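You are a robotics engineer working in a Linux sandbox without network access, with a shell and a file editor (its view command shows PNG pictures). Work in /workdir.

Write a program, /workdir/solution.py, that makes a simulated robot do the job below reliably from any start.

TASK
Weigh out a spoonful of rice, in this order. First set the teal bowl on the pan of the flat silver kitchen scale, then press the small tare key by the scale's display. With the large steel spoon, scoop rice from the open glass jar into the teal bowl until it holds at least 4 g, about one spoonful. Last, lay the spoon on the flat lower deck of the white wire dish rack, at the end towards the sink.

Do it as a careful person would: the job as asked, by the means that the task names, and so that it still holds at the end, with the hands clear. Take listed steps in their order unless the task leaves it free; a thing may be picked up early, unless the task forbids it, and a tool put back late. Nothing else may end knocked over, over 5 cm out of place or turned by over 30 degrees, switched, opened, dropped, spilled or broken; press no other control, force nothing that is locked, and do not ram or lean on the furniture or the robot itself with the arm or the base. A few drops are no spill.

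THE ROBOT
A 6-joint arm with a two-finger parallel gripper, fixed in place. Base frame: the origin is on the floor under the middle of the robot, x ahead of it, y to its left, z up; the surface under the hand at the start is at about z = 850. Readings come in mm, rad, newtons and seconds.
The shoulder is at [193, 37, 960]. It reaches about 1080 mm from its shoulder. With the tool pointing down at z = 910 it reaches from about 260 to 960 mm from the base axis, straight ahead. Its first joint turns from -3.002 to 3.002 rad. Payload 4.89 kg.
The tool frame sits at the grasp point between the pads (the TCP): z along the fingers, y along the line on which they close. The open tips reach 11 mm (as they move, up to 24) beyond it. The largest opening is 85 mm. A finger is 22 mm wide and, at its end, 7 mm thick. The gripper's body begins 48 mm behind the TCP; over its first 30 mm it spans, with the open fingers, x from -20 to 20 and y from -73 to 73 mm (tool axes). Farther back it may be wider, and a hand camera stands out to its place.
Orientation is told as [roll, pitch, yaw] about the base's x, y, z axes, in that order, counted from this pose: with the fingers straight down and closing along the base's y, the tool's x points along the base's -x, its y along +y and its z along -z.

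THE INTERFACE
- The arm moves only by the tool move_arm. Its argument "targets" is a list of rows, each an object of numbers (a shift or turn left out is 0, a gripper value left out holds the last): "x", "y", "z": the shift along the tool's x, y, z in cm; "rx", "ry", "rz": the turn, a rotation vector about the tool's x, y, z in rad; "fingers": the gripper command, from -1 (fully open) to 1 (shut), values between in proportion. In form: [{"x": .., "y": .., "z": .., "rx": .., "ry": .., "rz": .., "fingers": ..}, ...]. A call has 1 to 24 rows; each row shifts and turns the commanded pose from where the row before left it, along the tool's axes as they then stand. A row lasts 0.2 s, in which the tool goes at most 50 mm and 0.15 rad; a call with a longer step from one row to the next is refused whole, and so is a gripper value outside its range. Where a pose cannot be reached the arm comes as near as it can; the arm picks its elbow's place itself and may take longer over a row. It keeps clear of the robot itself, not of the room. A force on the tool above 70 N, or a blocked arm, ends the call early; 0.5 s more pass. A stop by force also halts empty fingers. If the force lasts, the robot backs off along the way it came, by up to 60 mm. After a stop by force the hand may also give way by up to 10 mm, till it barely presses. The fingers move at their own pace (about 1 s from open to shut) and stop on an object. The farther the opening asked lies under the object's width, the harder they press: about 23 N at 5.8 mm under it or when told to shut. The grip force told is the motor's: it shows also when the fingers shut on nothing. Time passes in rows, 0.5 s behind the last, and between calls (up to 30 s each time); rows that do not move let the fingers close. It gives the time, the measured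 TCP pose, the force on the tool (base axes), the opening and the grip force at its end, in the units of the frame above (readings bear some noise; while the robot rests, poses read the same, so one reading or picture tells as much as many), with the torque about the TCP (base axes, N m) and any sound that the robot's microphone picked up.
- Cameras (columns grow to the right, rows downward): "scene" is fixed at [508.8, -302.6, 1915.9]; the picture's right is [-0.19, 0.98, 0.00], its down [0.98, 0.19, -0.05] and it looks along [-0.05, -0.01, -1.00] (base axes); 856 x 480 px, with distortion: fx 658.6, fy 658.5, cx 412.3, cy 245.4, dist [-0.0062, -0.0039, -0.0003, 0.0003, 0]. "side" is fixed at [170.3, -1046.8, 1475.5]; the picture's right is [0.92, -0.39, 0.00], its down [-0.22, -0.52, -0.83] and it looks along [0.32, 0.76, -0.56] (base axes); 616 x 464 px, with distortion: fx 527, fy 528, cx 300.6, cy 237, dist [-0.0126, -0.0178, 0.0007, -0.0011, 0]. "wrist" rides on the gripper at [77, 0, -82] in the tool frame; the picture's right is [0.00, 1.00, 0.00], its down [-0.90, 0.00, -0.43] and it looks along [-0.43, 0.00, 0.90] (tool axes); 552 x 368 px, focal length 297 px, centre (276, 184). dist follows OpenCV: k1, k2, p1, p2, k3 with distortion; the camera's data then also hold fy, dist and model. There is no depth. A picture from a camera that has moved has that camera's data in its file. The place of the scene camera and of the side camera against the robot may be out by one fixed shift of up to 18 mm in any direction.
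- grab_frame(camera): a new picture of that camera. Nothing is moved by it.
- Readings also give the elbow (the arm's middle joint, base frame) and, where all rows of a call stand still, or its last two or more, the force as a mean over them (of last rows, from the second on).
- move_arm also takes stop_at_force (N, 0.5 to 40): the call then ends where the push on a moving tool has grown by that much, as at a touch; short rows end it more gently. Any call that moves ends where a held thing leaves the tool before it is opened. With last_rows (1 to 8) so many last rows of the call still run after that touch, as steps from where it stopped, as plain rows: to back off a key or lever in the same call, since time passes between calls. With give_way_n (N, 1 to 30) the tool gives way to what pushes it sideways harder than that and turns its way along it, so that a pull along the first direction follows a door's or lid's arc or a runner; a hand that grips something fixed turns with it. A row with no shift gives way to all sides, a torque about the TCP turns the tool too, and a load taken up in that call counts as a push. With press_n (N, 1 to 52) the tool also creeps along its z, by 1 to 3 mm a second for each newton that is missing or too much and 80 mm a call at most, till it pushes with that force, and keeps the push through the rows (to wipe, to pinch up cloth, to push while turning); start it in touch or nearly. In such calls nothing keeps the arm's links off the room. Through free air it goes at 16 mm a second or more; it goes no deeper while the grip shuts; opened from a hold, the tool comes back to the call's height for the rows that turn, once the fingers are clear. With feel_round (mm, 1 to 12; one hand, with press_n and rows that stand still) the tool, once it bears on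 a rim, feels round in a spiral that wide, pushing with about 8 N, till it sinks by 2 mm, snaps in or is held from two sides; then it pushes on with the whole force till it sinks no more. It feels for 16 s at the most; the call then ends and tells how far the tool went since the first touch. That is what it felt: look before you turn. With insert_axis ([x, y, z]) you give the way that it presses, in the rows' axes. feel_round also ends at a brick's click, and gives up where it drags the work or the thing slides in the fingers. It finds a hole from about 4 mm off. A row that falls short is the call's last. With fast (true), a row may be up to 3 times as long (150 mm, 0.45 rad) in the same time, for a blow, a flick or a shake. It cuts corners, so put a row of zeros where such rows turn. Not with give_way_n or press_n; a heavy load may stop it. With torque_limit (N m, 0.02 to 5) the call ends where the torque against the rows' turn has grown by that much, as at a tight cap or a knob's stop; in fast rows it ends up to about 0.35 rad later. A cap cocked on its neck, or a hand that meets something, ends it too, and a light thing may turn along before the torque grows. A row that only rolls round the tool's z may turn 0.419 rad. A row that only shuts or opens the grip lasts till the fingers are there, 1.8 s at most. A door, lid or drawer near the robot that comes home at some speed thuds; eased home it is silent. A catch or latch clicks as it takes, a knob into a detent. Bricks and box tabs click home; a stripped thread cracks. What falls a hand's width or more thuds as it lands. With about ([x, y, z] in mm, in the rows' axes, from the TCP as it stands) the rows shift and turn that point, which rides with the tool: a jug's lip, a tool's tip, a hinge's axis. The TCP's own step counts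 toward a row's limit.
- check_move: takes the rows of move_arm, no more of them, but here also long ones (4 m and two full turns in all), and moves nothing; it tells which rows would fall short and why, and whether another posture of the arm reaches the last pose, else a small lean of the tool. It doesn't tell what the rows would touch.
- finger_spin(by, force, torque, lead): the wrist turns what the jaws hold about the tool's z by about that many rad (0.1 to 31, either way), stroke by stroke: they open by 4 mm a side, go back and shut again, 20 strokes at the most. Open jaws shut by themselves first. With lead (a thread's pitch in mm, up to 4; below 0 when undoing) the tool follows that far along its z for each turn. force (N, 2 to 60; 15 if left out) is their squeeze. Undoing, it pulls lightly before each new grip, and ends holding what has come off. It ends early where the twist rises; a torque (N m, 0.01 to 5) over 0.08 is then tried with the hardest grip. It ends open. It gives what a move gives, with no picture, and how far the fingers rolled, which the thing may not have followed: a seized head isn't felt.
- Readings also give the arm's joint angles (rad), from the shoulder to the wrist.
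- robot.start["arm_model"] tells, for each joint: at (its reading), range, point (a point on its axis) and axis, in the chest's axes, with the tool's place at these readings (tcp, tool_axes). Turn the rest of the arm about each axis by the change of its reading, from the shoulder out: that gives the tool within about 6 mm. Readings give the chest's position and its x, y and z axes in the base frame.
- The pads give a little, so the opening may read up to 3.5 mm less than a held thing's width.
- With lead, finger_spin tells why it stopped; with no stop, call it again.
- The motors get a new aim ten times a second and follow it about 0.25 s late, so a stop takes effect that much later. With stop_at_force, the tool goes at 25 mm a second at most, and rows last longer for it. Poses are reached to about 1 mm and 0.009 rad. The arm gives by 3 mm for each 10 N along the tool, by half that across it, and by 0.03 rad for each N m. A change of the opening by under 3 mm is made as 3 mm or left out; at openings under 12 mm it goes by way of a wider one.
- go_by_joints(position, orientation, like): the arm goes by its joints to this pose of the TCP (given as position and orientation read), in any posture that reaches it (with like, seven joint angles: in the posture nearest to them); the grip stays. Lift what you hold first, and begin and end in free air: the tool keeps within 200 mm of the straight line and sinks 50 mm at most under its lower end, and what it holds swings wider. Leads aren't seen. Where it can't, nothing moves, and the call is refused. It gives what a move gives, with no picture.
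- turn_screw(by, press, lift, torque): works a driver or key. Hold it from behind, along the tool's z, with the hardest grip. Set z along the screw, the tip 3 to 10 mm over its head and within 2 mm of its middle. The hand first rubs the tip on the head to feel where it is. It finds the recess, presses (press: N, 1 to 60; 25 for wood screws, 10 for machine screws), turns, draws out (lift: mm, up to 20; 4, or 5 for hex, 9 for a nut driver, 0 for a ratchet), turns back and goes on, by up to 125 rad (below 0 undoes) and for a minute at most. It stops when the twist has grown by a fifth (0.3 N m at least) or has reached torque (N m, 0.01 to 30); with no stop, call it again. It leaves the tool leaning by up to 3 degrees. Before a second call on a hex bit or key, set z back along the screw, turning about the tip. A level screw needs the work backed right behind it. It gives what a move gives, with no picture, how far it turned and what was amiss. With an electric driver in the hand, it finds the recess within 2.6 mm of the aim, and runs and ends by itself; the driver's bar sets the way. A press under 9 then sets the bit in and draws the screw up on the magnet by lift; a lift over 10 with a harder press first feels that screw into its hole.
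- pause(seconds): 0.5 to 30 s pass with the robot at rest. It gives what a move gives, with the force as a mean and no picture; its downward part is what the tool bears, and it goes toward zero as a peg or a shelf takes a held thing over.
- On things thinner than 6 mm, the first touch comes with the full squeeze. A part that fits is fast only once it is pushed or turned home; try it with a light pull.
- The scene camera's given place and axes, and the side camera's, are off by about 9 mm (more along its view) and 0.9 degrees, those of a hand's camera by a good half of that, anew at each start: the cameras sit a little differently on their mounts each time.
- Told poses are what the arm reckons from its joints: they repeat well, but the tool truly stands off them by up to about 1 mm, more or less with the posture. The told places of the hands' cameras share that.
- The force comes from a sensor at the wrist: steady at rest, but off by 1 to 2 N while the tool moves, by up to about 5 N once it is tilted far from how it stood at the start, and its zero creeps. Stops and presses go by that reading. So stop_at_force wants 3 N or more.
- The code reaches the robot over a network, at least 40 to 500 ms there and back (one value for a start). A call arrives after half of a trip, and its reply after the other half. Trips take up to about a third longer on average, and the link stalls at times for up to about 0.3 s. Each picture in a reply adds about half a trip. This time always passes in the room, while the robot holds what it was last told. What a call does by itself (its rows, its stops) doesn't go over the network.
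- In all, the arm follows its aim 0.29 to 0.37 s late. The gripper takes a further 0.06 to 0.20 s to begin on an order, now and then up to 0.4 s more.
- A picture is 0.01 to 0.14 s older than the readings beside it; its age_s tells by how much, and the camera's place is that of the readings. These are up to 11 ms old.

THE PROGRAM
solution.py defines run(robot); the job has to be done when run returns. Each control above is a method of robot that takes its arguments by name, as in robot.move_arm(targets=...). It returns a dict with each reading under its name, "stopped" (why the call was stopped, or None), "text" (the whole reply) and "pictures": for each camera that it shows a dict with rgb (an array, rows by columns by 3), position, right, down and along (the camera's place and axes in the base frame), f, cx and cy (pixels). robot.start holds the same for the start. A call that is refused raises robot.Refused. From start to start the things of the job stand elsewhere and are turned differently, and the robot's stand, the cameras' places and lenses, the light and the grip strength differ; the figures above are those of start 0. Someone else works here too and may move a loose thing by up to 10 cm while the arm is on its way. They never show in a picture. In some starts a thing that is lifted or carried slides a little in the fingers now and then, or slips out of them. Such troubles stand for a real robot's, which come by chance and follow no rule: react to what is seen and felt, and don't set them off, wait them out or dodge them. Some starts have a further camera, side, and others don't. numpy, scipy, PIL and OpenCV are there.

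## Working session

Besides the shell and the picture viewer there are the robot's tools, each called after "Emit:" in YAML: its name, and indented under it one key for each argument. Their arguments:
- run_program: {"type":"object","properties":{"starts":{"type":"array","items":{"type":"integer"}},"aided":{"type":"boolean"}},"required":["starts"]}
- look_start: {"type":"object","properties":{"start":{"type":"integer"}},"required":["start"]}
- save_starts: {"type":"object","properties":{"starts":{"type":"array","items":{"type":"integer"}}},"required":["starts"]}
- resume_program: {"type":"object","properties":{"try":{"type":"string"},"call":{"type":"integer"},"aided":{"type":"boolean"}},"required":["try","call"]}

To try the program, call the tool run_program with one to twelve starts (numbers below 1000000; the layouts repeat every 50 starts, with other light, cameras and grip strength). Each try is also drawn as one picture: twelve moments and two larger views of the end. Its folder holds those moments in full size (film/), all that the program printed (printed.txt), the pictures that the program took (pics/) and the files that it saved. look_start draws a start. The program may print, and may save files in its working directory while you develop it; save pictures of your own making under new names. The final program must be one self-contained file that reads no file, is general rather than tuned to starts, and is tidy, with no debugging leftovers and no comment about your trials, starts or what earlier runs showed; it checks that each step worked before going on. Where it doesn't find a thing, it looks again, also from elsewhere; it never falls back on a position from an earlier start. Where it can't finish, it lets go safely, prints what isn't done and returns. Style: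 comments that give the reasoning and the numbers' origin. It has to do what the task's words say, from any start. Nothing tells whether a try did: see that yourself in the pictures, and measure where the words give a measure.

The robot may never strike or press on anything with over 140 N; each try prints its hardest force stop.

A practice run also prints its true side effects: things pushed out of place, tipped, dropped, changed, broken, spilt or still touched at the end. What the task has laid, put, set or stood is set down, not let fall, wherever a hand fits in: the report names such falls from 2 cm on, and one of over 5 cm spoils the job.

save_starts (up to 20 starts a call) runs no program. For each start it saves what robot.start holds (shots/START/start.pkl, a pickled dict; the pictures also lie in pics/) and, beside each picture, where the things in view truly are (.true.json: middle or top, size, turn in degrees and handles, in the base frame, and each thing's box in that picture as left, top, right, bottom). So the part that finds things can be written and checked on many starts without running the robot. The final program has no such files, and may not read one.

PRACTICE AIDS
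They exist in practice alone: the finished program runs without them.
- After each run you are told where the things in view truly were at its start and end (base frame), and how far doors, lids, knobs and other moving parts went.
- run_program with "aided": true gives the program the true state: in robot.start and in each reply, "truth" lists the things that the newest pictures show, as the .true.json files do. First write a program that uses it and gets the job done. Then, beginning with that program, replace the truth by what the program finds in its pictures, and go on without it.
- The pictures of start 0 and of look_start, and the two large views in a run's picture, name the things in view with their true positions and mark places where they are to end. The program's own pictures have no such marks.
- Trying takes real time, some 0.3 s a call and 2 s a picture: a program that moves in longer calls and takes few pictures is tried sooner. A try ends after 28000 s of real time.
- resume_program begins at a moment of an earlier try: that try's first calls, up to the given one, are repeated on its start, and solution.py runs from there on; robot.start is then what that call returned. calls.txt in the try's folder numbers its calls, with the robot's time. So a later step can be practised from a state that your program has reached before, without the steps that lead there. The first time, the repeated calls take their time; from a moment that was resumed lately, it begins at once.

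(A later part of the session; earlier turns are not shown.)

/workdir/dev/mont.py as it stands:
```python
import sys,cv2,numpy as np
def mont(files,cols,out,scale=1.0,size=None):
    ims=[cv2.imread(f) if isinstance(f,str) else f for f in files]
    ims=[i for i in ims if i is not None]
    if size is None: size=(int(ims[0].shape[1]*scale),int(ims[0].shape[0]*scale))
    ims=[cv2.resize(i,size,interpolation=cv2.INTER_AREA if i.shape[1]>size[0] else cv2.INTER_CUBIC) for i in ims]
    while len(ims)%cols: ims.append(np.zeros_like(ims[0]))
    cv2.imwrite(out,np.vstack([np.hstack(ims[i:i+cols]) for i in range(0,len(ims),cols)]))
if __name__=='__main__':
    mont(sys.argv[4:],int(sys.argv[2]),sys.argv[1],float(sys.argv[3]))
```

View /workdir/dev/m1.png

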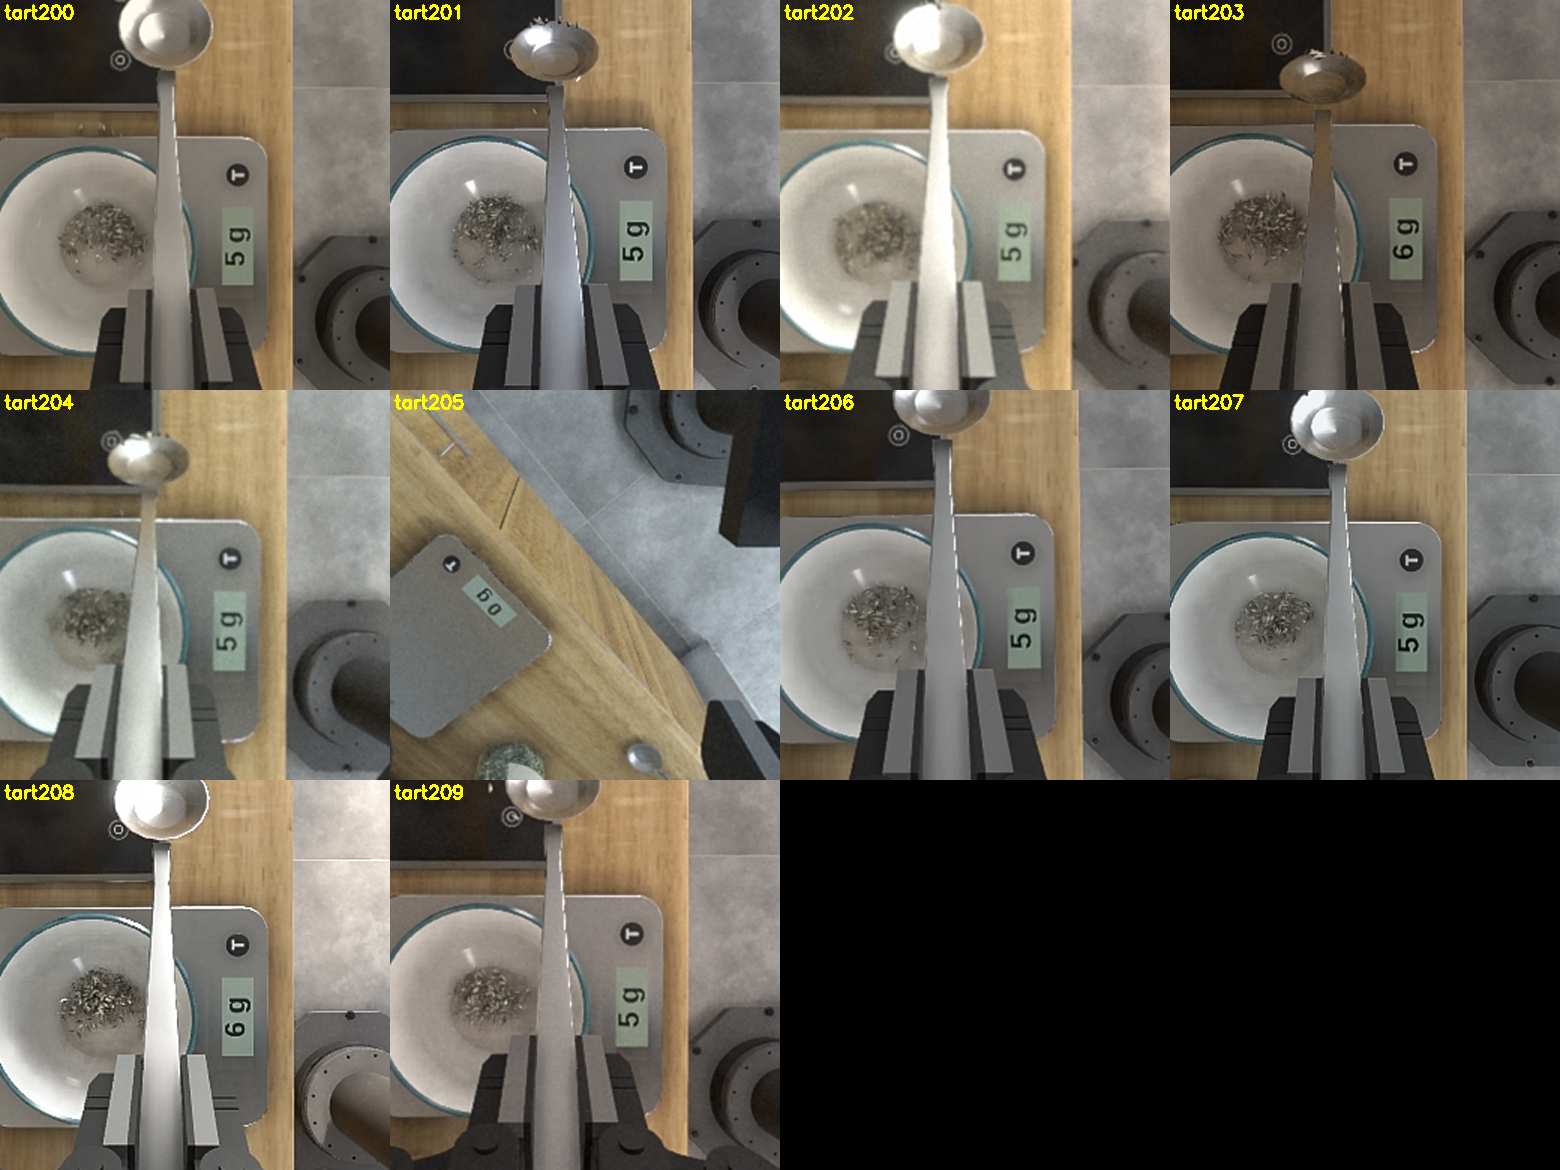

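Emit:
run_program:
  starts: [210,211,212,213,214,215,216,217,218,219]

```text
start 210: the program ran to its end; ended at 451 s after 233 calls; force stops 0; side effects: none; picture: runs/080_start210/film.png
truly, at the start (base frame, mm): bowl middle [673.0, -70.0, 880.0], turned -102.0 degrees; kitchen scale pan top [344.0, -517.0, 868.0], turned -129.0 degrees; kitchen scale tare button middle [228.0, -495.0, 869.0], slid to -0.0 (shut 0.0, open 2.0); spoon middle [492.0, -175.0, 853.0], turned -129.0 degrees; rice jar middle [390.0, -346.0, 924.0], turned -78.0 degrees; dish rack top [729.0, -508.0, 901.0], turned -129.0 degrees; kitchen scale middle [330.0, -506.0, 859.0], turned -129.0 degrees; hob power key middle [242.0, -625.0, 856.0], slid to -0.0 (shut 0.0, open 2.0); back ring key middle [208.0, -668.0, 856.0], slid to -0.0 (shut 0.0, open 2.0)
truly, at the end (base frame, mm): bowl middle [344.0, -517.0, 898.0], turned -101.0 degrees; kitchen scale pan top [344.0, -517.0, 868.0], turned -129.0 degrees; kitchen scale tare button middle [228.0, -495.0, 869.0], slid to -0.0 (shut 0.0, open 2.0); spoon middle [709.0, -511.0, 905.0], turned -85.0 degrees; rice jar middle [390.0, -346.0, 924.0], turned -78.0 degrees; dish rack top [729.0, -508.0, 901.0], turned -129.0 degrees; cutlery cup middle [826.0, -570.0, 948.0], turned -129.0 degrees; dish rack middle [690.0, -605.0, 988.0], turned -129.0 degrees; lid middle [609.0, -333.0, 858.0], turned 141.0 degrees; drip tray middle [690.0, -605.0, 869.0], turned -129.0 degrees; tap spout middle [1002.0, -233.0, 902.0], turned to 0.0 degrees (shut -28.0, open 28.0); washing-up liquid middle [1100.0, -331.0, 963.0], turned -129.0 degrees; kitchen scale middle [330.0, -506.0, 859.0], turned -129.0 degrees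; kitchen tap middle [1059.0, -227.0, 943.0], turned to -0.0 degrees (shut 0.0, open 28.0)
truly, parts that move: kitchen scale tare button slides from 0 (shut) to 2 (open) mm: -0 at the start, -0 to 0.8 on the way, -0 at the end; hob power key slides from 0 (shut) to 2 (open) mm: -0 at the start, -0 to -0 on the way, -0 at the end; back ring key slides from 0 (shut) to 2 (open) mm: -0 at the start, -0 to -0 on the way, -0 at the end; front ring key slides from 0 (shut) to 2 (open) mm: -0 at the start, -0 to -0 on the way, -0 at the end; hob minus key slides from 0 (shut) to 2 (open) mm: -0 at the start, -0 to -0 on the way, -0 at the end; tap spout turns from -28 (shut) to 28 (open) degrees: 0 at the start, 0 to 0 on the way, 0 at the end; kitchen tap turns from 0 (shut) to 28 (open) degrees: -0 at the start, -0 to -0 on the way, -0 at the end; hob plus key slides from 0 (shut) to 2 (open) mm: -0 at the start, -0 to -0 on the way, -0 at the end
The spoon slipped out with the hand 29 mm high.
The scale shows 2 g.
The scale shows 2 g.
The scale shows 3 g.
The scale shows 4 g.
The scale shows 6 g.
The spoon slipped out with the hand 44 mm high.
Done.

start 211: the program ran to its end; ended at 435 s after 193 calls; force stops 0; side effects: none; picture: runs/080_start211/film.png
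truly, at the start (base frame, mm): bowl middle [629.0, -83.0, 880.0], turned 40.0 degrees; kitchen scale pan top [268.0, -528.0, 868.0], turned -130.0 degrees; kitchen scale tare button middle [153.0, -503.0, 869.0], slid to -0.0 (shut 0.0, open 2.0); spoon middle [399.0, -163.0, 853.0], turned -126.0 degrees; rice jar middle [395.0, -406.0, 924.0], turned -122.0 degrees; dish rack top [653.0, -526.0, 901.0], turned -130.0 degrees; lid middle [537.0, -348.0, 858.0], turned 140.0 degrees
truly, at the end (base frame, mm): bowl middle [270.0, -527.0, 898.0], turned 38.0 degrees; kitchen scale pan top [268.0, -528.0, 868.0], turned -130.0 degrees; kitchen scale tare button middle [153.0, -503.0, 869.0], slid to -0.0 (shut 0.0, open 2.0); spoon middle [631.0, -512.0, 905.0], turned -86.0 degrees; rice jar middle [395.0, -406.0, 924.0], turned -122.0 degrees; dish rack top [653.0, -526.0, 901.0], turned -130.0 degrees; cutlery cup middle [749.0, -590.0, 948.0], turned -130.0 degrees; dish rack middle [612.0, -622.0, 988.0], turned -130.0 degrees; lid middle [537.0, -348.0, 858.0], turned 140.0 degrees; drip tray middle [612.0, -622.0, 869.0], turned -130.0 degrees; tap spout middle [931.0, -257.0, 902.0], turned to 0.0 degrees (shut -28.0, open 28.0); kitchen scale middle [254.0, -516.0, 859.0], turned -130.0 degrees; kitchen tap middle [989.0, -252.0, 943.0], turned to -0.0 degrees (shut 0.0, open 28.0); washing-up liquid middle [1028.0, -356.0, 963.0], turned -130.0 degrees
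truly, parts that move: kitchen scale tare button slides from 0 (shut) to 2 (open) mm: -0 at the start, -0 to 1.1 on the way, -0 at the end; hob power key slides from 0 (shut) to 2 (open) mm: -0 at the start, -0 to -0 on the way, -0 at the end; back ring key slides from 0 (shut) to 2 (open) mm: -0 at the start, -0 to -0 on the way, -0 at the end; front ring key slides from 0 (shut) to 2 (open) mm: -0 at the start, -0 to -0 on the way, -0 at the end; hob minus key slides from 0 (shut) to 2 (open) mm: -0 at the start, -0 to -0 on the way, -0 at the end; tap spout turns from -28 (shut) to 28 (open) degrees: 0 at the start, 0 to 0 on the way, 0 at the end; kitchen tap turns from 0 (shut) to 28 (open) degrees: -0 at the start, -0 to -0 on the way, -0 at the end; cutlery drawer slides from 0 (shut) to 350 (open) mm: 0 at the start, 0 to 0 on the way, 0 at the end
The scale shows 0 g.
The scale shows 0 g.
The scale shows 2 g.
The scale shows 3 g.
The scale shows 4 g.
The scale shows 5 g.
The spoon slipped out with the hand 45 mm high.
The spoon slipped out with the hand 136 mm high.
The spoon lies in its place on the deck, but it fell there and was not set down.
Done.

start 212: the program ran to its end; ended at 443 s after 229 calls; force stops 0; side effects: none; picture: runs/080_start212/film.png
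truly, at the start (base frame, mm): bowl middle [685.0, -96.0, 880.0], turned -106.0 degrees; kitchen scale pan top [273.0, -543.0, 868.0], turned -138.0 degrees; kitchen scale tare button middle [163.0, -503.0, 869.0], slid to -0.0 (shut 0.0, open 2.0); spoon middle [455.0, -248.0, 853.0], turned -140.0 degrees; rice jar middle [466.0, -451.0, 924.0], turned 51.0 degrees; dish rack top [655.0, -594.0, 901.0], turned -138.0 degrees; kitchen scale middle [261.0, -529.0, 859.0], turned -138.0 degrees; lid middle [564.0, -402.0, 858.0], turned 132.0 degrees
truly, at the end (base frame, mm): bowl middle [272.0, -542.0, 898.0], turned -105.0 degrees; kitchen scale pan top [273.0, -543.0, 868.0], turned -138.0 degrees; kitchen scale tare button middle [163.0, -503.0, 869.0], slid to -0.0 (shut 0.0, open 2.0); spoon middle [633.0, -593.0, 905.0], turned -93.0 degrees; rice jar middle [466.0, -451.0, 924.0], turned 51.0 degrees; dish rack top [655.0, -594.0, 901.0], turned -138.0 degrees; cutlery cup middle [742.0, -670.0, 948.0], turned -138.0 degrees; dish rack middle [602.0, -683.0, 988.0], turned -138.0 degrees; lid middle [564.0, -402.0, 858.0], turned 132.0 degrees; drip tray middle [602.0, -683.0, 869.0], turned -138.0 degrees; tap spout middle [968.0, -365.0, 902.0], turned to 0.0 degrees (shut -28.0, open 28.0); kitchen scale middle [261.0, -529.0, 859.0], turned -138.0 degrees; washing-up liquid middle [1049.0, -476.0, 963.0], turned -138.0 degrees; kitchen tap middle [1025.0, -368.0, 943.0], turned to -0.0 degrees (shut 0.0, open 28.0)
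truly, parts that move: kitchen scale tare button slides from 0 (shut) to 2 (open) mm: -0 at the start, -0 to 1.2 on the way, -0 at the end; hob power key slides from 0 (shut) to 2 (open) mm: -0 at the start, -0 to -0 on the way, -0 at the end; back ring key slides from 0 (shut) to 2 (open) mm: -0 at the start, -0 to -0 on the way, -0 at the end; front ring key slides from 0 (shut) to 2 (open) mm: -0 at the start, -0 to -0 on the way, -0 at the end; hob minus key slides from 0 (shut) to 2 (open) mm: -0 at the start, -0 to -0 on the way, -0 at the end; tap spout turns from -28 (shut) to 28 (open) degrees: 0 at the start, 0 to 0 on the way, 0 at the end; cutlery drawer slides from 0 (shut) to 350 (open) mm: 0 at the start, 0 to 0 on the way, 0 at the end; right sink cupboard door turns from 0 (shut) to 100 (open) degrees: 0 at the start, 0 to 0 on the way, 0 at the end
The spoon slipped out with the hand 30 mm high.
The scale shows 0 g.
The scale shows 2 g.
The scale shows 3 g.
The scale shows 5 g.
Done.

start 213: the program ran to its end; ended at 369 s after 170 calls; force stops 0; side effects: none; picture: runs/080_start213/film.png
truly, at the start (base frame, mm): bowl middle [682.0, -259.0, 880.0], turned -150.0 degrees; kitchen scale pan top [216.0, -629.0, 868.0], turned -141.0 degrees; kitchen scale tare button middle [107.0, -583.0, 869.0], slid to -0.0 (shut 0.0, open 2.0); spoon middle [400.0, -368.0, 853.0], turned -57.0 degrees; rice jar middle [337.0, -523.0, 924.0], turned -126.0 degrees; dish rack top [594.0, -701.0, 901.0], turned -141.0 degrees; lid middle [514.0, -504.0, 858.0], turned 129.0 degrees; kitchen scale middle [204.0, -615.0, 859.0], turned -141.0 degrees
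truly, at the end (base frame, mm): bowl middle [215.0, -631.0, 898.0], turned -151.0 degrees; kitchen scale pan top [216.0, -629.0, 868.0], turned -141.0 degrees; kitchen scale tare button middle [107.0, -583.0, 869.0], slid to -0.0 (shut 0.0, open 2.0); spoon middle [572.0, -699.0, 905.0], turned -97.0 degrees; rice jar middle [337.0, -523.0, 924.0], turned -126.0 degrees; dish rack top [594.0, -701.0, 901.0], turned -141.0 degrees; cutlery cup middle [676.0, -783.0, 948.0], turned -141.0 degrees; dish rack middle [536.0, -787.0, 988.0], turned -141.0 degrees; lid middle [514.0, -504.0, 858.0], turned 129.0 degrees; drip tray middle [536.0, -787.0, 869.0], turned -141.0 degrees; tap spout middle [919.0, -490.0, 902.0], turned to 0.0 degrees (shut -28.0, open 28.0); kitchen scale middle [204.0, -615.0, 859.0], turned -141.0 degrees; washing-up liquid middle [994.0, -606.0, 963.0], turned -141.0 degrees; kitchen tap middle [976.0, -496.0, 943.0], turned to -0.0 degrees (shut 0.0, open 28.0)
truly, parts that move: kitchen scale tare button slides from 0 (shut) to 2 (open) mm: -0 at the start, -0 to 1.3 on the way, -0 at the end; hob power key slides from 0 (shut) to 2 (open) mm: -0 at the start, -0 to -0 on the way, -0 at the end; back ring key slides from 0 (shut) to 2 (open) mm: -0 at the start, -0 to -0 on the way, -0 at the end; front ring key slides from 0 (shut) to 2 (open) mm: -0 at the start, -0 to -0 on the way, -0 at the end; hob minus key slides from 0 (shut) to 2 (open) mm: -0 at the start, -0 to -0 on the way, -0 at the end; tap spout turns from -28 (shut) to 28 (open) degrees: 0 at the start, 0 to 0 on the way, 0 at the end; kitchen tap turns from 0 (shut) to 28 (open) degrees: -0 at the start, -0 to -0 on the way, -0 at the end; hob plus key slides from 0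 (shut) to 2 (open) mm: -0 at the start, -0 to -0 on the way, -0 at the end
The scale shows 0 g.
The scale shows 2 g.
The scale shows 4 g.
The scale shows 4 g.
The scale shows 5 g.
Done.

start 214: the program ran to its end; ended at 545 s after 245 calls; force stops 0; side effects: something was spilt; picture: runs/080_start214/film.png
truly, at the start (base frame, mm): bowl middle [662.0, -29.0, 880.0], turned 11.0 degrees; kitchen scale pan top [315.0, -500.0, 868.0], turned -131.0 degrees; kitchen scale tare button middle [201.0, -474.0, 869.0], slid to -0.0 (shut 0.0, open 2.0); spoon middle [477.0, -220.0, 853.0], turned 133.0 degrees; rice jar middle [449.0, -407.0, 924.0], turned 143.0 degrees; dish rack top [701.0, -505.0, 901.0], turned -131.0 degrees; lid middle [587.0, -325.0, 858.0], turned 139.0 degrees
truly, at the end (base frame, mm): bowl middle [316.0, -500.0, 898.0], turned 11.0 degrees; kitchen scale pan top [315.0, -500.0, 868.0], turned -131.0 degrees; kitchen scale tare button middle [201.0, -474.0, 869.0], slid to -0.0 (shut 0.0, open 2.0); spoon middle [678.0, -507.0, 905.0], turned -87.0 degrees; rice jar middle [449.0, -407.0, 924.0], turned 143.0 degrees; dish rack top [701.0, -505.0, 901.0], turned -131.0 degrees; cutlery cup middle [796.0, -571.0, 948.0], turned -131.0 degrees; dish rack middle [658.0, -600.0, 988.0], turned -131.0 degrees; lid middle [587.0, -325.0, 858.0], turned 139.0 degrees; drip tray middle [658.0, -600.0, 869.0], turned -131.0 degrees; tap spout middle [983.0, -240.0, 902.0], turned to 0.0 degrees (shut -28.0, open 28.0); kitchen scale middle [302.0, -488.0, 859.0], turned -131.0 degrees; washing-up liquid middle [1078.0, -341.0, 963.0], turned -131.0 degrees; kitchen tap middle [1041.0, -236.0, 943.0], turned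 to -0.0 degrees (shut 0.0, open 28.0)
truly, parts that move: kitchen scale tare button slides from 0 (shut) to 2 (open) mm: -0 at the start, -0 to 2 on the way, -0 at the end; hob power key slides from 0 (shut) to 2 (open) mm: -0 at the start, -0 to -0 on the way, -0 at the end; back ring key slides from 0 (shut) to 2 (open) mm: -0 at the start, -0 to -0 on the way, -0 at the end; front ring key slides from 0 (shut) to 2 (open) mm: -0 at the start, -0 to -0 on the way, -0 at the end; hob minus key slides from 0 (shut) to 2 (open) mm: -0 at the start, -0 to -0 on the way, -0 at the end; tap spout turns from -28 (shut) to 28 (open) degrees: 0 at the start, 0 to 0 on the way, 0 at the end; left sink cupboard door turns from 0 (shut) to 88 (open) degrees: 0 at the start, 0 to 0 on the way, 0 at the end; hob plus key slides from 0 (shut) to 2 (open) mm: -0 at the start, -0 to -0 on the way, -0 at the end
The scale shows 0 g.
The scale shows 0 g.
The scale shows 3 g.
The scale shows 4 g.
The scale shows 5 g.
The spoon slipped out with the hand 44 mm high.
Done.

start 215: the program ran to its end; ended at 540 s after 258 calls; force stops 0; side effects: none; picture: runs/080_start215/film.png
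truly, at the start (base frame, mm): bowl middle [671.0, -126.0, 880.0], turned -48.0 degrees; kitchen scale pan top [214.0, -555.0, 868.0], turned -139.0 degrees; kitchen scale tare button middle [105.0, -513.0, 869.0], slid to -0.0 (shut 0.0, open 2.0); spoon middle [425.0, -271.0, 853.0], turned -62.0 degrees; rice jar middle [340.0, -424.0, 924.0], turned 172.0 degrees; dish rack top [595.0, -616.0, 901.0], turned -139.0 degrees
truly, at the end (base frame, mm): bowl middle [216.0, -555.0, 898.0], turned -49.0 degrees; kitchen scale pan top [214.0, -555.0, 868.0], turned -139.0 degrees; kitchen scale tare button middle [105.0, -513.0, 869.0], slid to -0.0 (shut 0.0, open 2.0); spoon middle [572.0, -616.0, 905.0], turned -95.0 degrees; rice jar middle [340.0, -424.0, 924.0], turned 172.0 degrees; dish rack top [595.0, -616.0, 901.0], turned -139.0 degrees; cutlery cup middle [679.0, -696.0, 948.0], turned -139.0 degrees; dish rack middle [539.0, -704.0, 988.0], turned -139.0 degrees; lid middle [509.0, -422.0, 858.0], turned 131.0 degrees; drip tray middle [539.0, -704.0, 869.0], turned -139.0 degrees; tap spout middle [913.0, -396.0, 902.0], turned to 0.0 degrees (shut -28.0, open 28.0); kitchen scale middle [203.0, -542.0, 859.0], turned -139.0 degrees; washing-up liquid middle [992.0, -510.0, 963.0], turned -139.0 degrees; kitchen tap middle [971.0, -401.0, 943.0], turned to -0.0 degrees (shut 0.0, open 28.0)
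truly, parts that move: kitchen scale tare button slides from 0 (shut) to 2 (open) mm: -0 at the start, -0 to 2 on the way, -0 at the end; hob power key slides from 0 (shut) to 2 (open) mm: -0 at the start, -0 to -0 on the way, -0 at the end; back ring key slides from 0 (shut) to 2 (open) mm: -0 at the start, -0 to -0 on the way, -0 at the end; front ring key slides from 0 (shut) to 2 (open) mm: -0 at the start, -0 to -0 on the way, -0 at the end; hob minus key slides from 0 (shut) to 2 (open) mm: -0 at the start, -0 to -0 on the way, -0 at the end; tap spout turns from -28 (shut) to 28 (open) degrees: 0 at the start, 0 to 0 on the way, 0 at the end; kitchen tap turns from 0 (shut) to 28 (open) degrees: -0 at the start, -0 to -0 on the way, -0 at the end; left sink cupboard door turns from 0 (shut) to 88 (open) degrees: 0 at the start, 0 to 0 on the way, 0 at the end
The scale shows 0 g.
The scale shows 2 g.
The scale shows 3 g.
The scale shows 3 g.
The scale shows 4 g.
The scale shows 4 g.
The scale shows 5 g.
Done.

start 216: the program ran to its end; ended at 528 s after 277 calls; force stops 0; side effects: none; picture: runs/080_start216/film.png
truly, at the start (base frame, mm): bowl middle [607.0, -102.0, 880.0], turned -72.0 degrees; kitchen scale pan top [219.0, -545.0, 868.0], turned -135.0 degrees; kitchen scale tare button middle [106.0, -511.0, 869.0], slid to -0.0 (shut 0.0, open 2.0); spoon middle [386.0, -251.0, 853.0], turned 173.0 degrees; rice jar middle [329.0, -415.0, 924.0], turned -30.0 degrees; dish rack top [603.0, -575.0, 901.0], turned -135.0 degrees; lid middle [502.0, -389.0, 858.0], turned 135.0 degrees
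truly, at the end (base frame, mm): bowl middle [219.0, -545.0, 898.0], turned -70.0 degrees; kitchen scale pan top [219.0, -545.0, 868.0], turned -135.0 degrees; kitchen scale tare button middle [106.0, -511.0, 869.0], slid to -0.0 (shut 0.0, open 2.0); spoon middle [580.0, -577.0, 905.0], turned -90.0 degrees; rice jar middle [329.0, -416.0, 924.0], turned -30.0 degrees; dish rack top [603.0, -575.0, 901.0], turned -135.0 degrees; cutlery cup middle [693.0, -647.0, 948.0], turned -135.0 degrees; dish rack middle [554.0, -667.0, 988.0], turned -135.0 degrees; lid middle [502.0, -389.0, 858.0], turned 135.0 degrees; drip tray middle [554.0, -667.0, 869.0], turned -135.0 degrees; tap spout middle [902.0, -330.0, 902.0], turned to 0.0 degrees (shut -28.0, open 28.0); kitchen scale middle [206.0, -532.0, 859.0], turned -135.0 degrees; washing-up liquid middle [990.0, -437.0, 963.0], turned -135.0 degrees; kitchen tap middle [960.0, -330.0, 943.0], turned to -0.0 degrees (shut 0.0, open 28.0)
truly, parts that move: kitchen scale tare button slides from 0 (shut) to 2 (open) mm: -0 at the start, -0 to 1.2 on the way, -0 at the end; hob power key slides from 0 (shut) to 2 (open) mm: -0 at the start, -0 to -0 on the way, -0 at the end; back ring key slides from 0 (shut) to 2 (open) mm: -0 at the start, -0 to -0 on the way, -0 at the end; front ring key slides from 0 (shut) to 2 (open) mm: -0 at the start, -0 to -0 on the way, -0 at the end; hob minus key slides from 0 (shut) to 2 (open) mm: -0 at the start, -0 to -0 on the way, -0 at the end; tap spout turns from -28 (shut) to 28 (open) degrees: 0 at the start, 0 to 0 on the way, 0 at the end; kitchen tap turns from 0 (shut) to 28 (open) degrees: -0 at the start, -0 to -0 on the way, -0 at the end; hob plus key slides from 0 (shut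) to 2 (open) mm: -0 at the start, -0 to -0 on the way, -0 at the end
The scale shows 0 g.
The scale shows 2 g.
The scale shows 3 g.
The scale shows 4 g.
The scale shows 4 g.
The scale shows 6 g.
Done.

start 217: the program ran to its end; ended at 338 s after 163 calls; force stops 0; side effects: none; picture: runs/080_start217/film.png
truly, at the start (base frame, mm): bowl middle [596.0, -44.0, 880.0], turned -44.0 degrees; kitchen scale pan top [251.0, -521.0, 868.0], turned -133.0 degrees; kitchen scale tare button middle [137.0, -490.0, 869.0], slid to -0.0 (shut 0.0, open 2.0); spoon middle [391.0, -181.0, 853.0], turned -139.0 degrees; rice jar middle [434.0, -419.0, 924.0], turned 146.0 degrees; dish rack top [635.0, -543.0, 901.0], turned -133.0 degrees; lid middle [530.0, -358.0, 858.0], turned 137.0 degrees; dish rack middle [589.0, -636.0, 988.0], turned -133.0 degrees; kitchen scale middle [237.0, -509.0, 859.0], turned -133.0 degrees; drip tray middle [589.0, -636.0, 869.0], turned -133.0 degrees; cutlery cup middle [727.0, -613.0, 948.0], turned -133.0 degrees
truly, at the end (base frame, mm): bowl middle [250.0, -521.0, 898.0], turned -43.0 degrees; kitchen scale pan top [251.0, -521.0, 868.0], turned -133.0 degrees; kitchen scale tare button middle [137.0, -490.0, 869.0], slid to -0.0 (shut 0.0, open 2.0); spoon middle [613.0, -545.0, 905.0], turned -89.0 degrees; rice jar middle [434.0, -419.0, 924.0], turned 146.0 degrees; dish rack top [635.0, -543.0, 901.0], turned -133.0 degrees; cutlery cup middle [727.0, -613.0, 948.0], turned -133.0 degrees; dish rack middle [589.0, -636.0, 988.0], turned -133.0 degrees; lid middle [530.0, -358.0, 858.0], turned 137.0 degrees; drip tray middle [589.0, -636.0, 869.0], turned -133.0 degrees; tap spout middle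 [929.0, -291.0, 902.0], turned to 0.0 degrees (shut -28.0, open 28.0); kitchen scale middle [237.0, -509.0, 859.0], turned -133.0 degrees; washing-up liquid middle [1019.0, -396.0, 963.0], turned -133.0 degrees; kitchen tap middle [987.0, -289.0, 943.0], turned to -0.0 degrees (shut 0.0, open 28.0)
truly, parts that move: kitchen scale tare button slides from 0 (shut) to 2 (open) mm: -0 at the start, -0 to 1.3 on the way, -0 at the end; hob power key slides from 0 (shut) to 2 (open) mm: -0 at the start, -0 to -0 on the way, -0 at the end; back ring key slides from 0 (shut) to 2 (open) mm: -0 at the start, -0 to -0 on the way, -0 at the end; front ring key slides from 0 (shut) to 2 (open) mm: -0 at the start, -0 to -0 on the way, -0 at the end; hob minus key slides from 0 (shut) to 2 (open) mm: -0 at the start, -0 to -0 on the way, -0 at the end; tap spout turns from -28 (shut) to 28 (open) degrees: 0 at the start, 0 to 0 on the way, 0 at the end; left sink cupboard door turns from 0 (shut) to 88 (open) degrees: 0 at the start, 0 to 0 on the way, 0 at the end; kitchen tap turns from 0 (shut) to 28 (open) degrees: -0 at the start, -0 to -0 on the way, -0 at the end
The scale shows 2 g.
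The scale shows 3 g.
The scale shows 4 g.
The scale shows 5 g.
Done.

start 218: the program ran to its end; ended at 347 s after 155 calls; force stops 0; side effects: none; picture: runs/080_start218/film.png
truly, at the start (base frame, mm): bowl middle [696.0, -73.0, 880.0], turned 103.0 degrees; kitchen scale pan top [307.0, -575.0, 868.0], turned -132.0 degrees; kitchen scale tare button middle [193.0, -546.0, 869.0], slid to -0.0 (shut 0.0, open 2.0); spoon middle [436.0, -268.0, 853.0], turned -160.0 degrees; rice jar middle [394.0, -445.0, 924.0], turned 57.0 degrees; dish rack top [692.0, -589.0, 901.0], turned -132.0 degrees; kitchen scale middle [294.0, -563.0, 859.0], turned -132.0 degrees
truly, at the end (base frame, mm): bowl middle [308.0, -574.0, 898.0], turned 104.0 degrees; kitchen scale pan top [307.0, -575.0, 868.0], turned -132.0 degrees; kitchen scale tare button middle [193.0, -546.0, 869.0], slid to -0.0 (shut 0.0, open 2.0); spoon middle [671.0, -591.0, 905.0], turned -88.0 degrees; rice jar middle [394.0, -445.0, 924.0], turned 57.0 degrees; dish rack top [692.0, -589.0, 901.0], turned -132.0 degrees; cutlery cup middle [786.0, -657.0, 948.0], turned -132.0 degrees; dish rack middle [648.0, -683.0, 988.0], turned -132.0 degrees; lid middle [584.0, -407.0, 858.0], turned 138.0 degrees; drip tray middle [648.0, -683.0, 869.0], turned -132.0 degrees; tap spout middle [981.0, -331.0, 902.0], turned to 0.0 degrees (shut -28.0, open 28.0); kitchen scale middle [294.0, -563.0, 859.0], turned -132.0 degrees; washing-up liquid middle [1073.0, -435.0, 963.0], turned -132.0 degrees; kitchen tap middle [1039.0, -329.0, 943.0], turned to -0.0 degrees (shut 0.0, open 28.0)
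truly, parts that move: kitchen scale tare button slides from 0 (shut) to 2 (open) mm: -0 at the start, -0 to 1.5 on the way, -0 at the end; hob power key slides from 0 (shut) to 2 (open) mm: -0 at the start, -0 to -0 on the way, -0 at the end; back ring key slides from 0 (shut) to 2 (open) mm: -0 at the start, -0 to -0 on the way, -0 at the end; front ring key slides from 0 (shut) to 2 (open) mm: -0 at the start, -0 to -0 on the way, -0 at the end; hob minus key slides from 0 (shut) to 2 (open) mm: -0 at the start, -0 to -0 on the way, -0 at the end; tap spout turns from -28 (shut) to 28 (open) degrees: 0 at the start, 0 to 0 on the way, 0 at the end; kitchen tap turns from 0 (shut) to 28 (open) degrees: -0 at the start, -0 to -0 on the way, -0 at the end; left sink cupboard door turns from 0 (shut) to 88 (open) degrees: 0 at the start, 0 to 0 on the way, 0 at the end
The scale shows 0 g.
The scale shows 2 g.
The scale shows 4 g.
The scale shows 5 g.
Done.

start 219: the program ran to its end; ended at 350 s after 176 calls; force stops 0; side effects: none; picture: runs/080_start219/film.png
truly, at the start (base frame, mm): bowl middle [688.0, -123.0, 880.0], turned -173.0 degrees; kitchen scale pan top [288.0, -594.0, 868.0], turned -132.0 degrees; kitchen scale tare button middle [174.0, -566.0, 869.0], slid to -0.0 (shut 0.0, open 2.0); spoon middle [442.0, -325.0, 853.0], turned 162.0 degrees; rice jar middle [376.0, -447.0, 924.0], turned 77.0 degrees; dish rack top [674.0, -604.0, 901.0], turned -132.0 degrees; kitchen scale middle [275.0, -582.0, 859.0], turned -132.0 degrees
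truly, at the end (base frame, mm): bowl middle [290.0, -592.0, 898.0], turned -171.0 degrees; kitchen scale pan top [288.0, -594.0, 868.0], turned -132.0 degrees; kitchen scale tare button middle [174.0, -566.0, 869.0], slid to -0.0 (shut 0.0, open 2.0); spoon middle [653.0, -605.0, 905.0], turned -88.0 degrees; rice jar middle [376.0, -447.0, 924.0], turned 77.0 degrees; dish rack top [674.0, -604.0, 901.0], turned -132.0 degrees; cutlery cup middle [768.0, -672.0, 948.0], turned -132.0 degrees; dish rack middle [630.0, -699.0, 988.0], turned -132.0 degrees; lid middle [563.0, -423.0, 858.0], turned 138.0 degrees; drip tray middle [630.0, -699.0, 869.0], turned -132.0 degrees; tap spout middle [960.0, -344.0, 902.0], turned to 0.0 degrees (shut -28.0, open 28.0); kitchen scale middle [275.0, -582.0, 859.0], turned -132.0 degrees; kitchen tap middle [1018.0, -341.0, 943.0], turned to -0.0 degrees (shut 0.0, open 28.0)
truly, parts that move: kitchen scale tare button slides from 0 (shut) to 2 (open) mm: -0 at the start, -0 to 2 on the way, -0 at the end; hob power key slides from 0 (shut) to 2 (open) mm: -0 at the start, -0 to -0 on the way, -0 at the end; back ring key slides from 0 (shut) to 2 (open) mm: -0 at the start, -0 to -0 on the way, -0 at the end; front ring key slides from 0 (shut) to 2 (open) mm: -0 at the start, -0 to -0 on the way, -0 at the end; hob minus key slides from 0 (shut) to 2 (open) mm: -0 at the start, -0 to -0 on the way, -0 at the end; tap spout turns from -28 (shut) to 28 (open) degrees: 0 at the start, 0 to 0 on the way, 0 at the end; kitchen tap turns from 0 (shut) to 28 (open) degrees: -0 at the start, -0 to -0 on the way, -0 at the end; left sink cupboard door turns from 0 (shut) to 88 (open) degrees: 0 at the start, 0 to 0 on the way, 0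 at the end
The scale shows 2 g.
The scale shows 4 g.
The scale shows 5 g.
Done.
```

```bash
cd /workdir/dev; cmp main.py ../solution.py; cp main.py main_080.py; ls ../runs/080_start214 ../runs/080_start214/pics | head -150 | tr '\n' ' '; cat lab.py; cat fin.py; cut -c1-150 ../runs/080_start214/calls.txt | sed -n 60,200p
```

```text
../runs/080_start214: calls.txt film film.png pics printed.txt solution.py  ../runs/080_start214/pics: 000_scene.json 000_scene.png 000_side.json 000_side.png 000_wrist.json 000_wrist.png 003_wrist.json 003_wrist.png 006_wrist.json 006_wrist.png 009_wrist.json 009_wrist.png 011_wrist.json 011_wrist.png 014_wrist.json 014_wrist.png 016_wrist.json 016_wrist.png 019_wrist.json 019_wrist.png 021_wrist.json 021_wrist.png 024_wrist.json 024_wrist.png 027_wrist.json 027_wrist.png 031_wrist.json 031_wrist.png 038_wrist.json 038_wrist.png 047_wrist.json 047_wrist.png 051_wrist.json 051_wrist.png 053_wrist.json 053_wrist.png 060_wrist.json 060_wrist.png 061_wrist.json 061_wrist.png 064_wrist.json 064_wrist.png 068_wrist.json 068_wrist.png 073_wrist.json 073_wrist.png 084_wrist.json 084_wrist.png 088_wrist.json 088_wrist.png 091_wrist.json 091_wrist.png 098_wrist.json 098_wrist.png 101_wrist.json 101_wrist.png 103_wrist.json 103_wrist.png 112_wrist.json 112_wrist.png 114_wrist.json 114_wrist.png 119_wrist.json 119_wrist.png 121_wrist.json 121_wrist.png 124_wrist.json 124_wrist.png 132_wrist.json 132_wrist.png 139_wrist.json 139_wrist.png 143_wrist.json 143_wrist.png 152_wrist.json 152_wrist.png 155_wrist.json 155_wrist.png 158_wrist.json 158_wrist.png 165_wrist.json 165_wrist.png 167_wrist.json 167_wrist.png 176_wrist.json 176_wrist.png 180_wrist.json 180_wrist.png 183_wrist.json 183_wrist.png 191_wrist.json 191_wrist.png 195_wrist.json 195_wrist.png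 198_wrist.json 198_wrist.png 200_wrist.json 200_wrist.png 205_wrist.json 205_wrist.png 207_wrist.json 207_wrist.png 215_wrist.json 215_wrist.png 219_wrist.json 219_wrist.png 222_wrist.json 222_wrist.png 228_wrist.json 228_wrist.png 230_wrist.json 230_wrist.png 238_wrist.json 238_wrist.png 240_wrist.json 240_wrist.png 245_wrist.json 245_wrist.png 253_wrist.json 253_wrist.png 256_wrist.json 256_wrist.png 259_wrist.json 259_wrist.png 264_wrist.json 264_wrist.png 267_wrist.json 267_wrist.png 270_wrist.json 270_wrist.png 273_wrist.json 273_wrist.png 279_wrist.json 279_wrist.png 282_wrist.json 282_wrist.png 288_wrist.json 288_wrist.png import sys,glob,cv2
from mont import mont
run,a,b,cols,sc=sys.argv[1],int(sys.argv[2]),int(sys.argv[3]),int(sys.argv[4]),float(sys.argv[5])
ims=[]
for f in sorted(glob.glob(f'/workdir/runs/{run}/pics/*wrist.png')):
    n=int(f.split('/')[-1][:3])
    if a<=n<=b: im=cv2.imread(f); cv2.putText(im,str(n),(5,25),0,0.9,(0,255,0),2); ims.append(im)
mont(ims,cols,'m1.png',sc)
import sys,glob,json,numpy as np,cv2
from main import *
def cam(f):
    j=json.load(open(f)); j['rgb']=cv2.imread(f[:-4]+'png')[...,::-1].copy(); return j
tiles=[]
for d in sorted(glob.glob('../runs/'+sys.argv[1])):
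    fs=sorted(glob.glob(d+'/pics/*_wrist.json'))
    for f in fs[::-1]:
        j=json.load(open(f))
        if j['along'][2]<-0.995 and abs(j['position'][2]-1208)<15: break
    im=cv2.imread(f[:-4]+'png')[40:300,170:430]; im=cv2.resize(im,(390,390),interpolation=cv2.INTER_CUBIC)
    cv2.putText(im,d[-7:],(4,18),0,0.6,(0,255,255),2); tiles.append(im)
while len(tiles)%4: tiles.append(tiles[0]*0)
cv2.imwrite('m1.png',np.vstack([np.hstack(tiles[i:i+4]) for i in range(0,len(tiles),4)]))
60 114.1 s move_arm
61 117.9 s move_arm
62 119.0 s move_arm
63 120.5 s move_arm
64 122.2 s move_arm
65 122.6 s grab_frame
66 124.4 s move_arm
67 126.9 s move_arm
68 127.2 s grab_frame
69 129.1 s move_arm
70 131.2 s move_arm
71 131.5 s grab_frame
72 133.3 s move_arm
73 134.8 s move_arm
74 136.3 s move_arm
75 138.3 s move_arm
76 140.8 s move_arm
77 141.1 s grab_frame
78 145.2 s move_arm
79 145.5 s grab_frame
80 147.3 s move_arm
81 147.7 s grab_frame
82 150.1 s move_arm
83 154.6 s move_arm
84 160.3 s move_arm
85 163.8 s move_arm
86 165.6 s move_arm
87 169.1 s move_arm
88 169.4 s grab_frame
89 171.7 s move_arm
90 172.0 s grab_frame
91 178.1 s move_arm
92 179.8 s move_arm
93 182.7 s move_arm
94 183.0 s grab_frame
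95 186.3 s move_arm
96 186.7 s grab_frame
97 188.5 s move_arm
98 188.8 s grab_frame
99 191.3 s move_arm
100 195.8 s move_arm
101 201.5 s move_arm
102 205.0 s move_arm
103 206.7 s move_arm
104 210.3 s move_arm
105 210.7 s grab_frame
106 217.0 s move_arm
107 222.7 s move_arm
108 228.4 s move_arm
109 229.7 s move_arm
110 230.1 s grab_frame
111 236.1 s move_arm
112 237.8 s move_arm
113 240.6 s move_arm
114 240.8 s grab_frame
115 247.1 s move_arm
116 252.8 s move_arm
117 258.6 s move_arm
118 260.7 s move_arm
119 262.4 s move_arm
120 264.2 s move_arm
121 264.6 s grab_frame
122 266.8 s move_arm
123 268.4 s move_arm
124 268.6 s grab_frame
125 270.5 s move_arm
126 272.6 s move_arm
127 272.9 s grab_frame
128 274.7 s move_arm
129 276.4 s move_arm
130 277.9 s move_arm
131 279.9 s move_arm
132 282.6 s move_arm
133 282.9 s grab_frame
134 286.9 s move_arm
135 287.2 s grab_frame
136 289.6 s move_arm
137 294.1 s move_arm
138 300.0 s move_arm
139 303.5 s move_arm
140 305.2 s move_arm
141 308.7 s move_arm
142 309.0 s grab_frame
143 314.8 s move_arm
144 316.5 s move_arm
145 319.6 s move_arm
146 320.0 s grab_frame
147 323.2 s move_arm
148 323.6 s grab_frame
149 326.1 s move_arm
150 330.3 s move_arm
151 336.1 s move_arm
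152 339.6 s move_arm
153 341.3 s move_arm
154 344.9 s move_arm
155 345.2 s grab_frame
156 351.0 s move_arm
157 352.9 s move_arm
158 356.1 s move_arm
159 356.4 s grab_frame
160 359.6 s move_arm
161 359.9 s grab_frame
162 361.8 s move_arm
163 362.2 s grab_frame
164 364.6 s move_arm
165 368.6 s move_arm
166 372.0 s move_arm
167 373.9 s move_arm
168 374.2 s grab_frame
169 376.3 s move_arm
170 376.6 s grab_frame
171 381.1 s move_arm
172 386.8 s move_arm
173 392.4 s move_arm
174 394.7 s move_arm
175 396.2 s move_arm
176 398.0 s move_arm
177 398.3 s grab_frame
178 400.5 s move_arm
179 402.1 s move_arm
180 402.5 s grab_frame
181 404.3 s move_arm
182 406.4 s move_arm
183 406.8 s grab_frame
184 408.6 s move_arm
185 410.3 s move_arm
186 411.9 s move_arm
187 413.9 s move_arm
188 416.4 s move_arm
189 416.7 s grab_frame
190 420.7 s move_arm
191 421.0 s grab_frame
192 423.5 s move_arm
193 427.8 s move_arm
194 433.5 s move_arm
195 437.0 s move_arm
196 438.7 s move_arm
197 442.2 s move_arm
198 442.5 s grab_frame
199 444.6 s move_arm
200 445.0 s grab_frame
```

View /workdir/runs/080_start214/film.png

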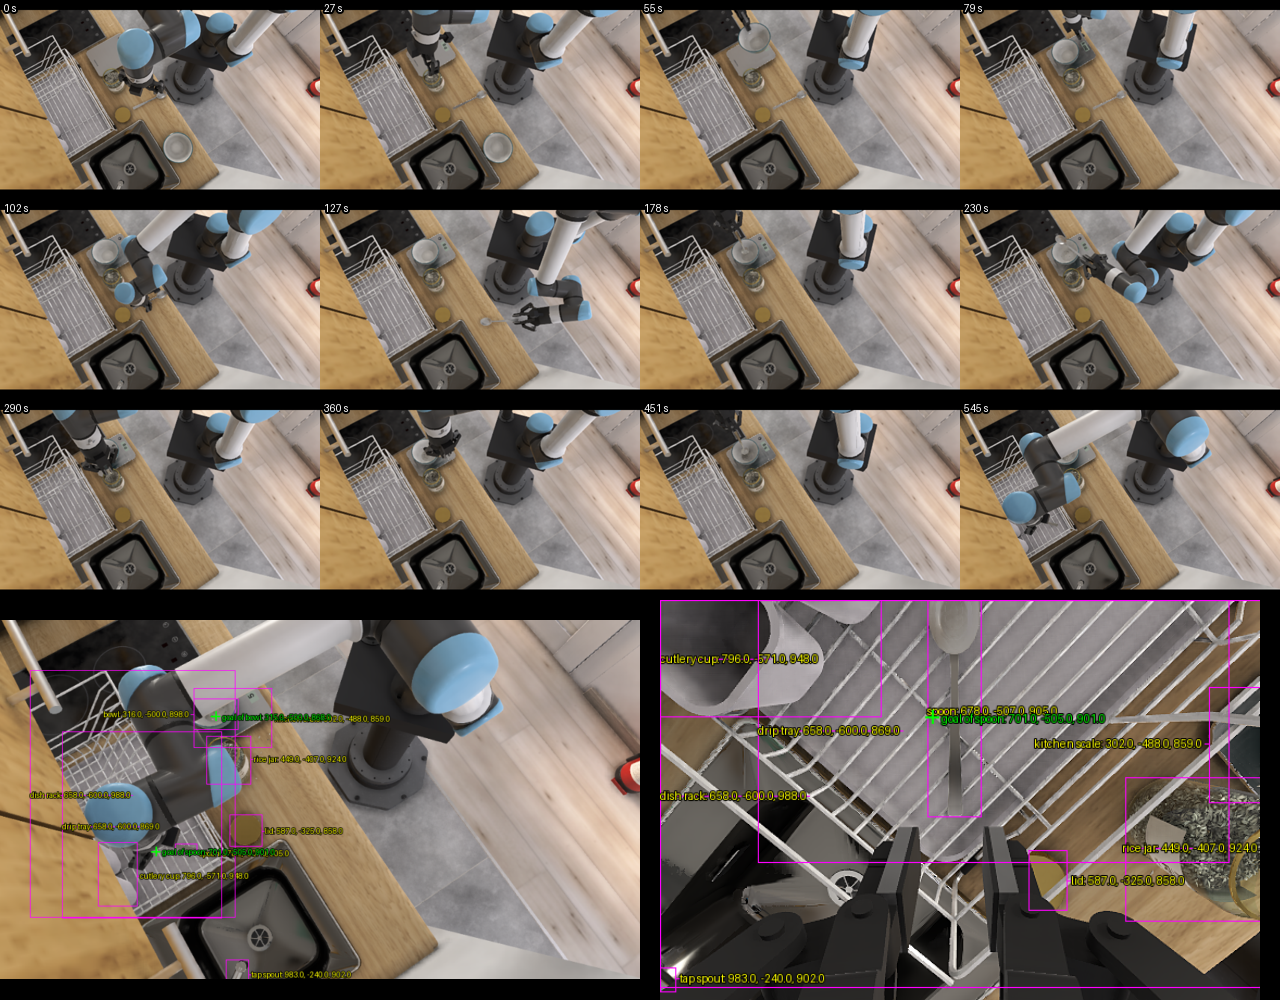

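```bash
cd /workdir/dev; python3 lab.py 080_start214 98 200 4 0.8; cp m1.png m2.png; python3 lab.py 080_start214 205 270 4 0.8
```

```text
(no output)
```

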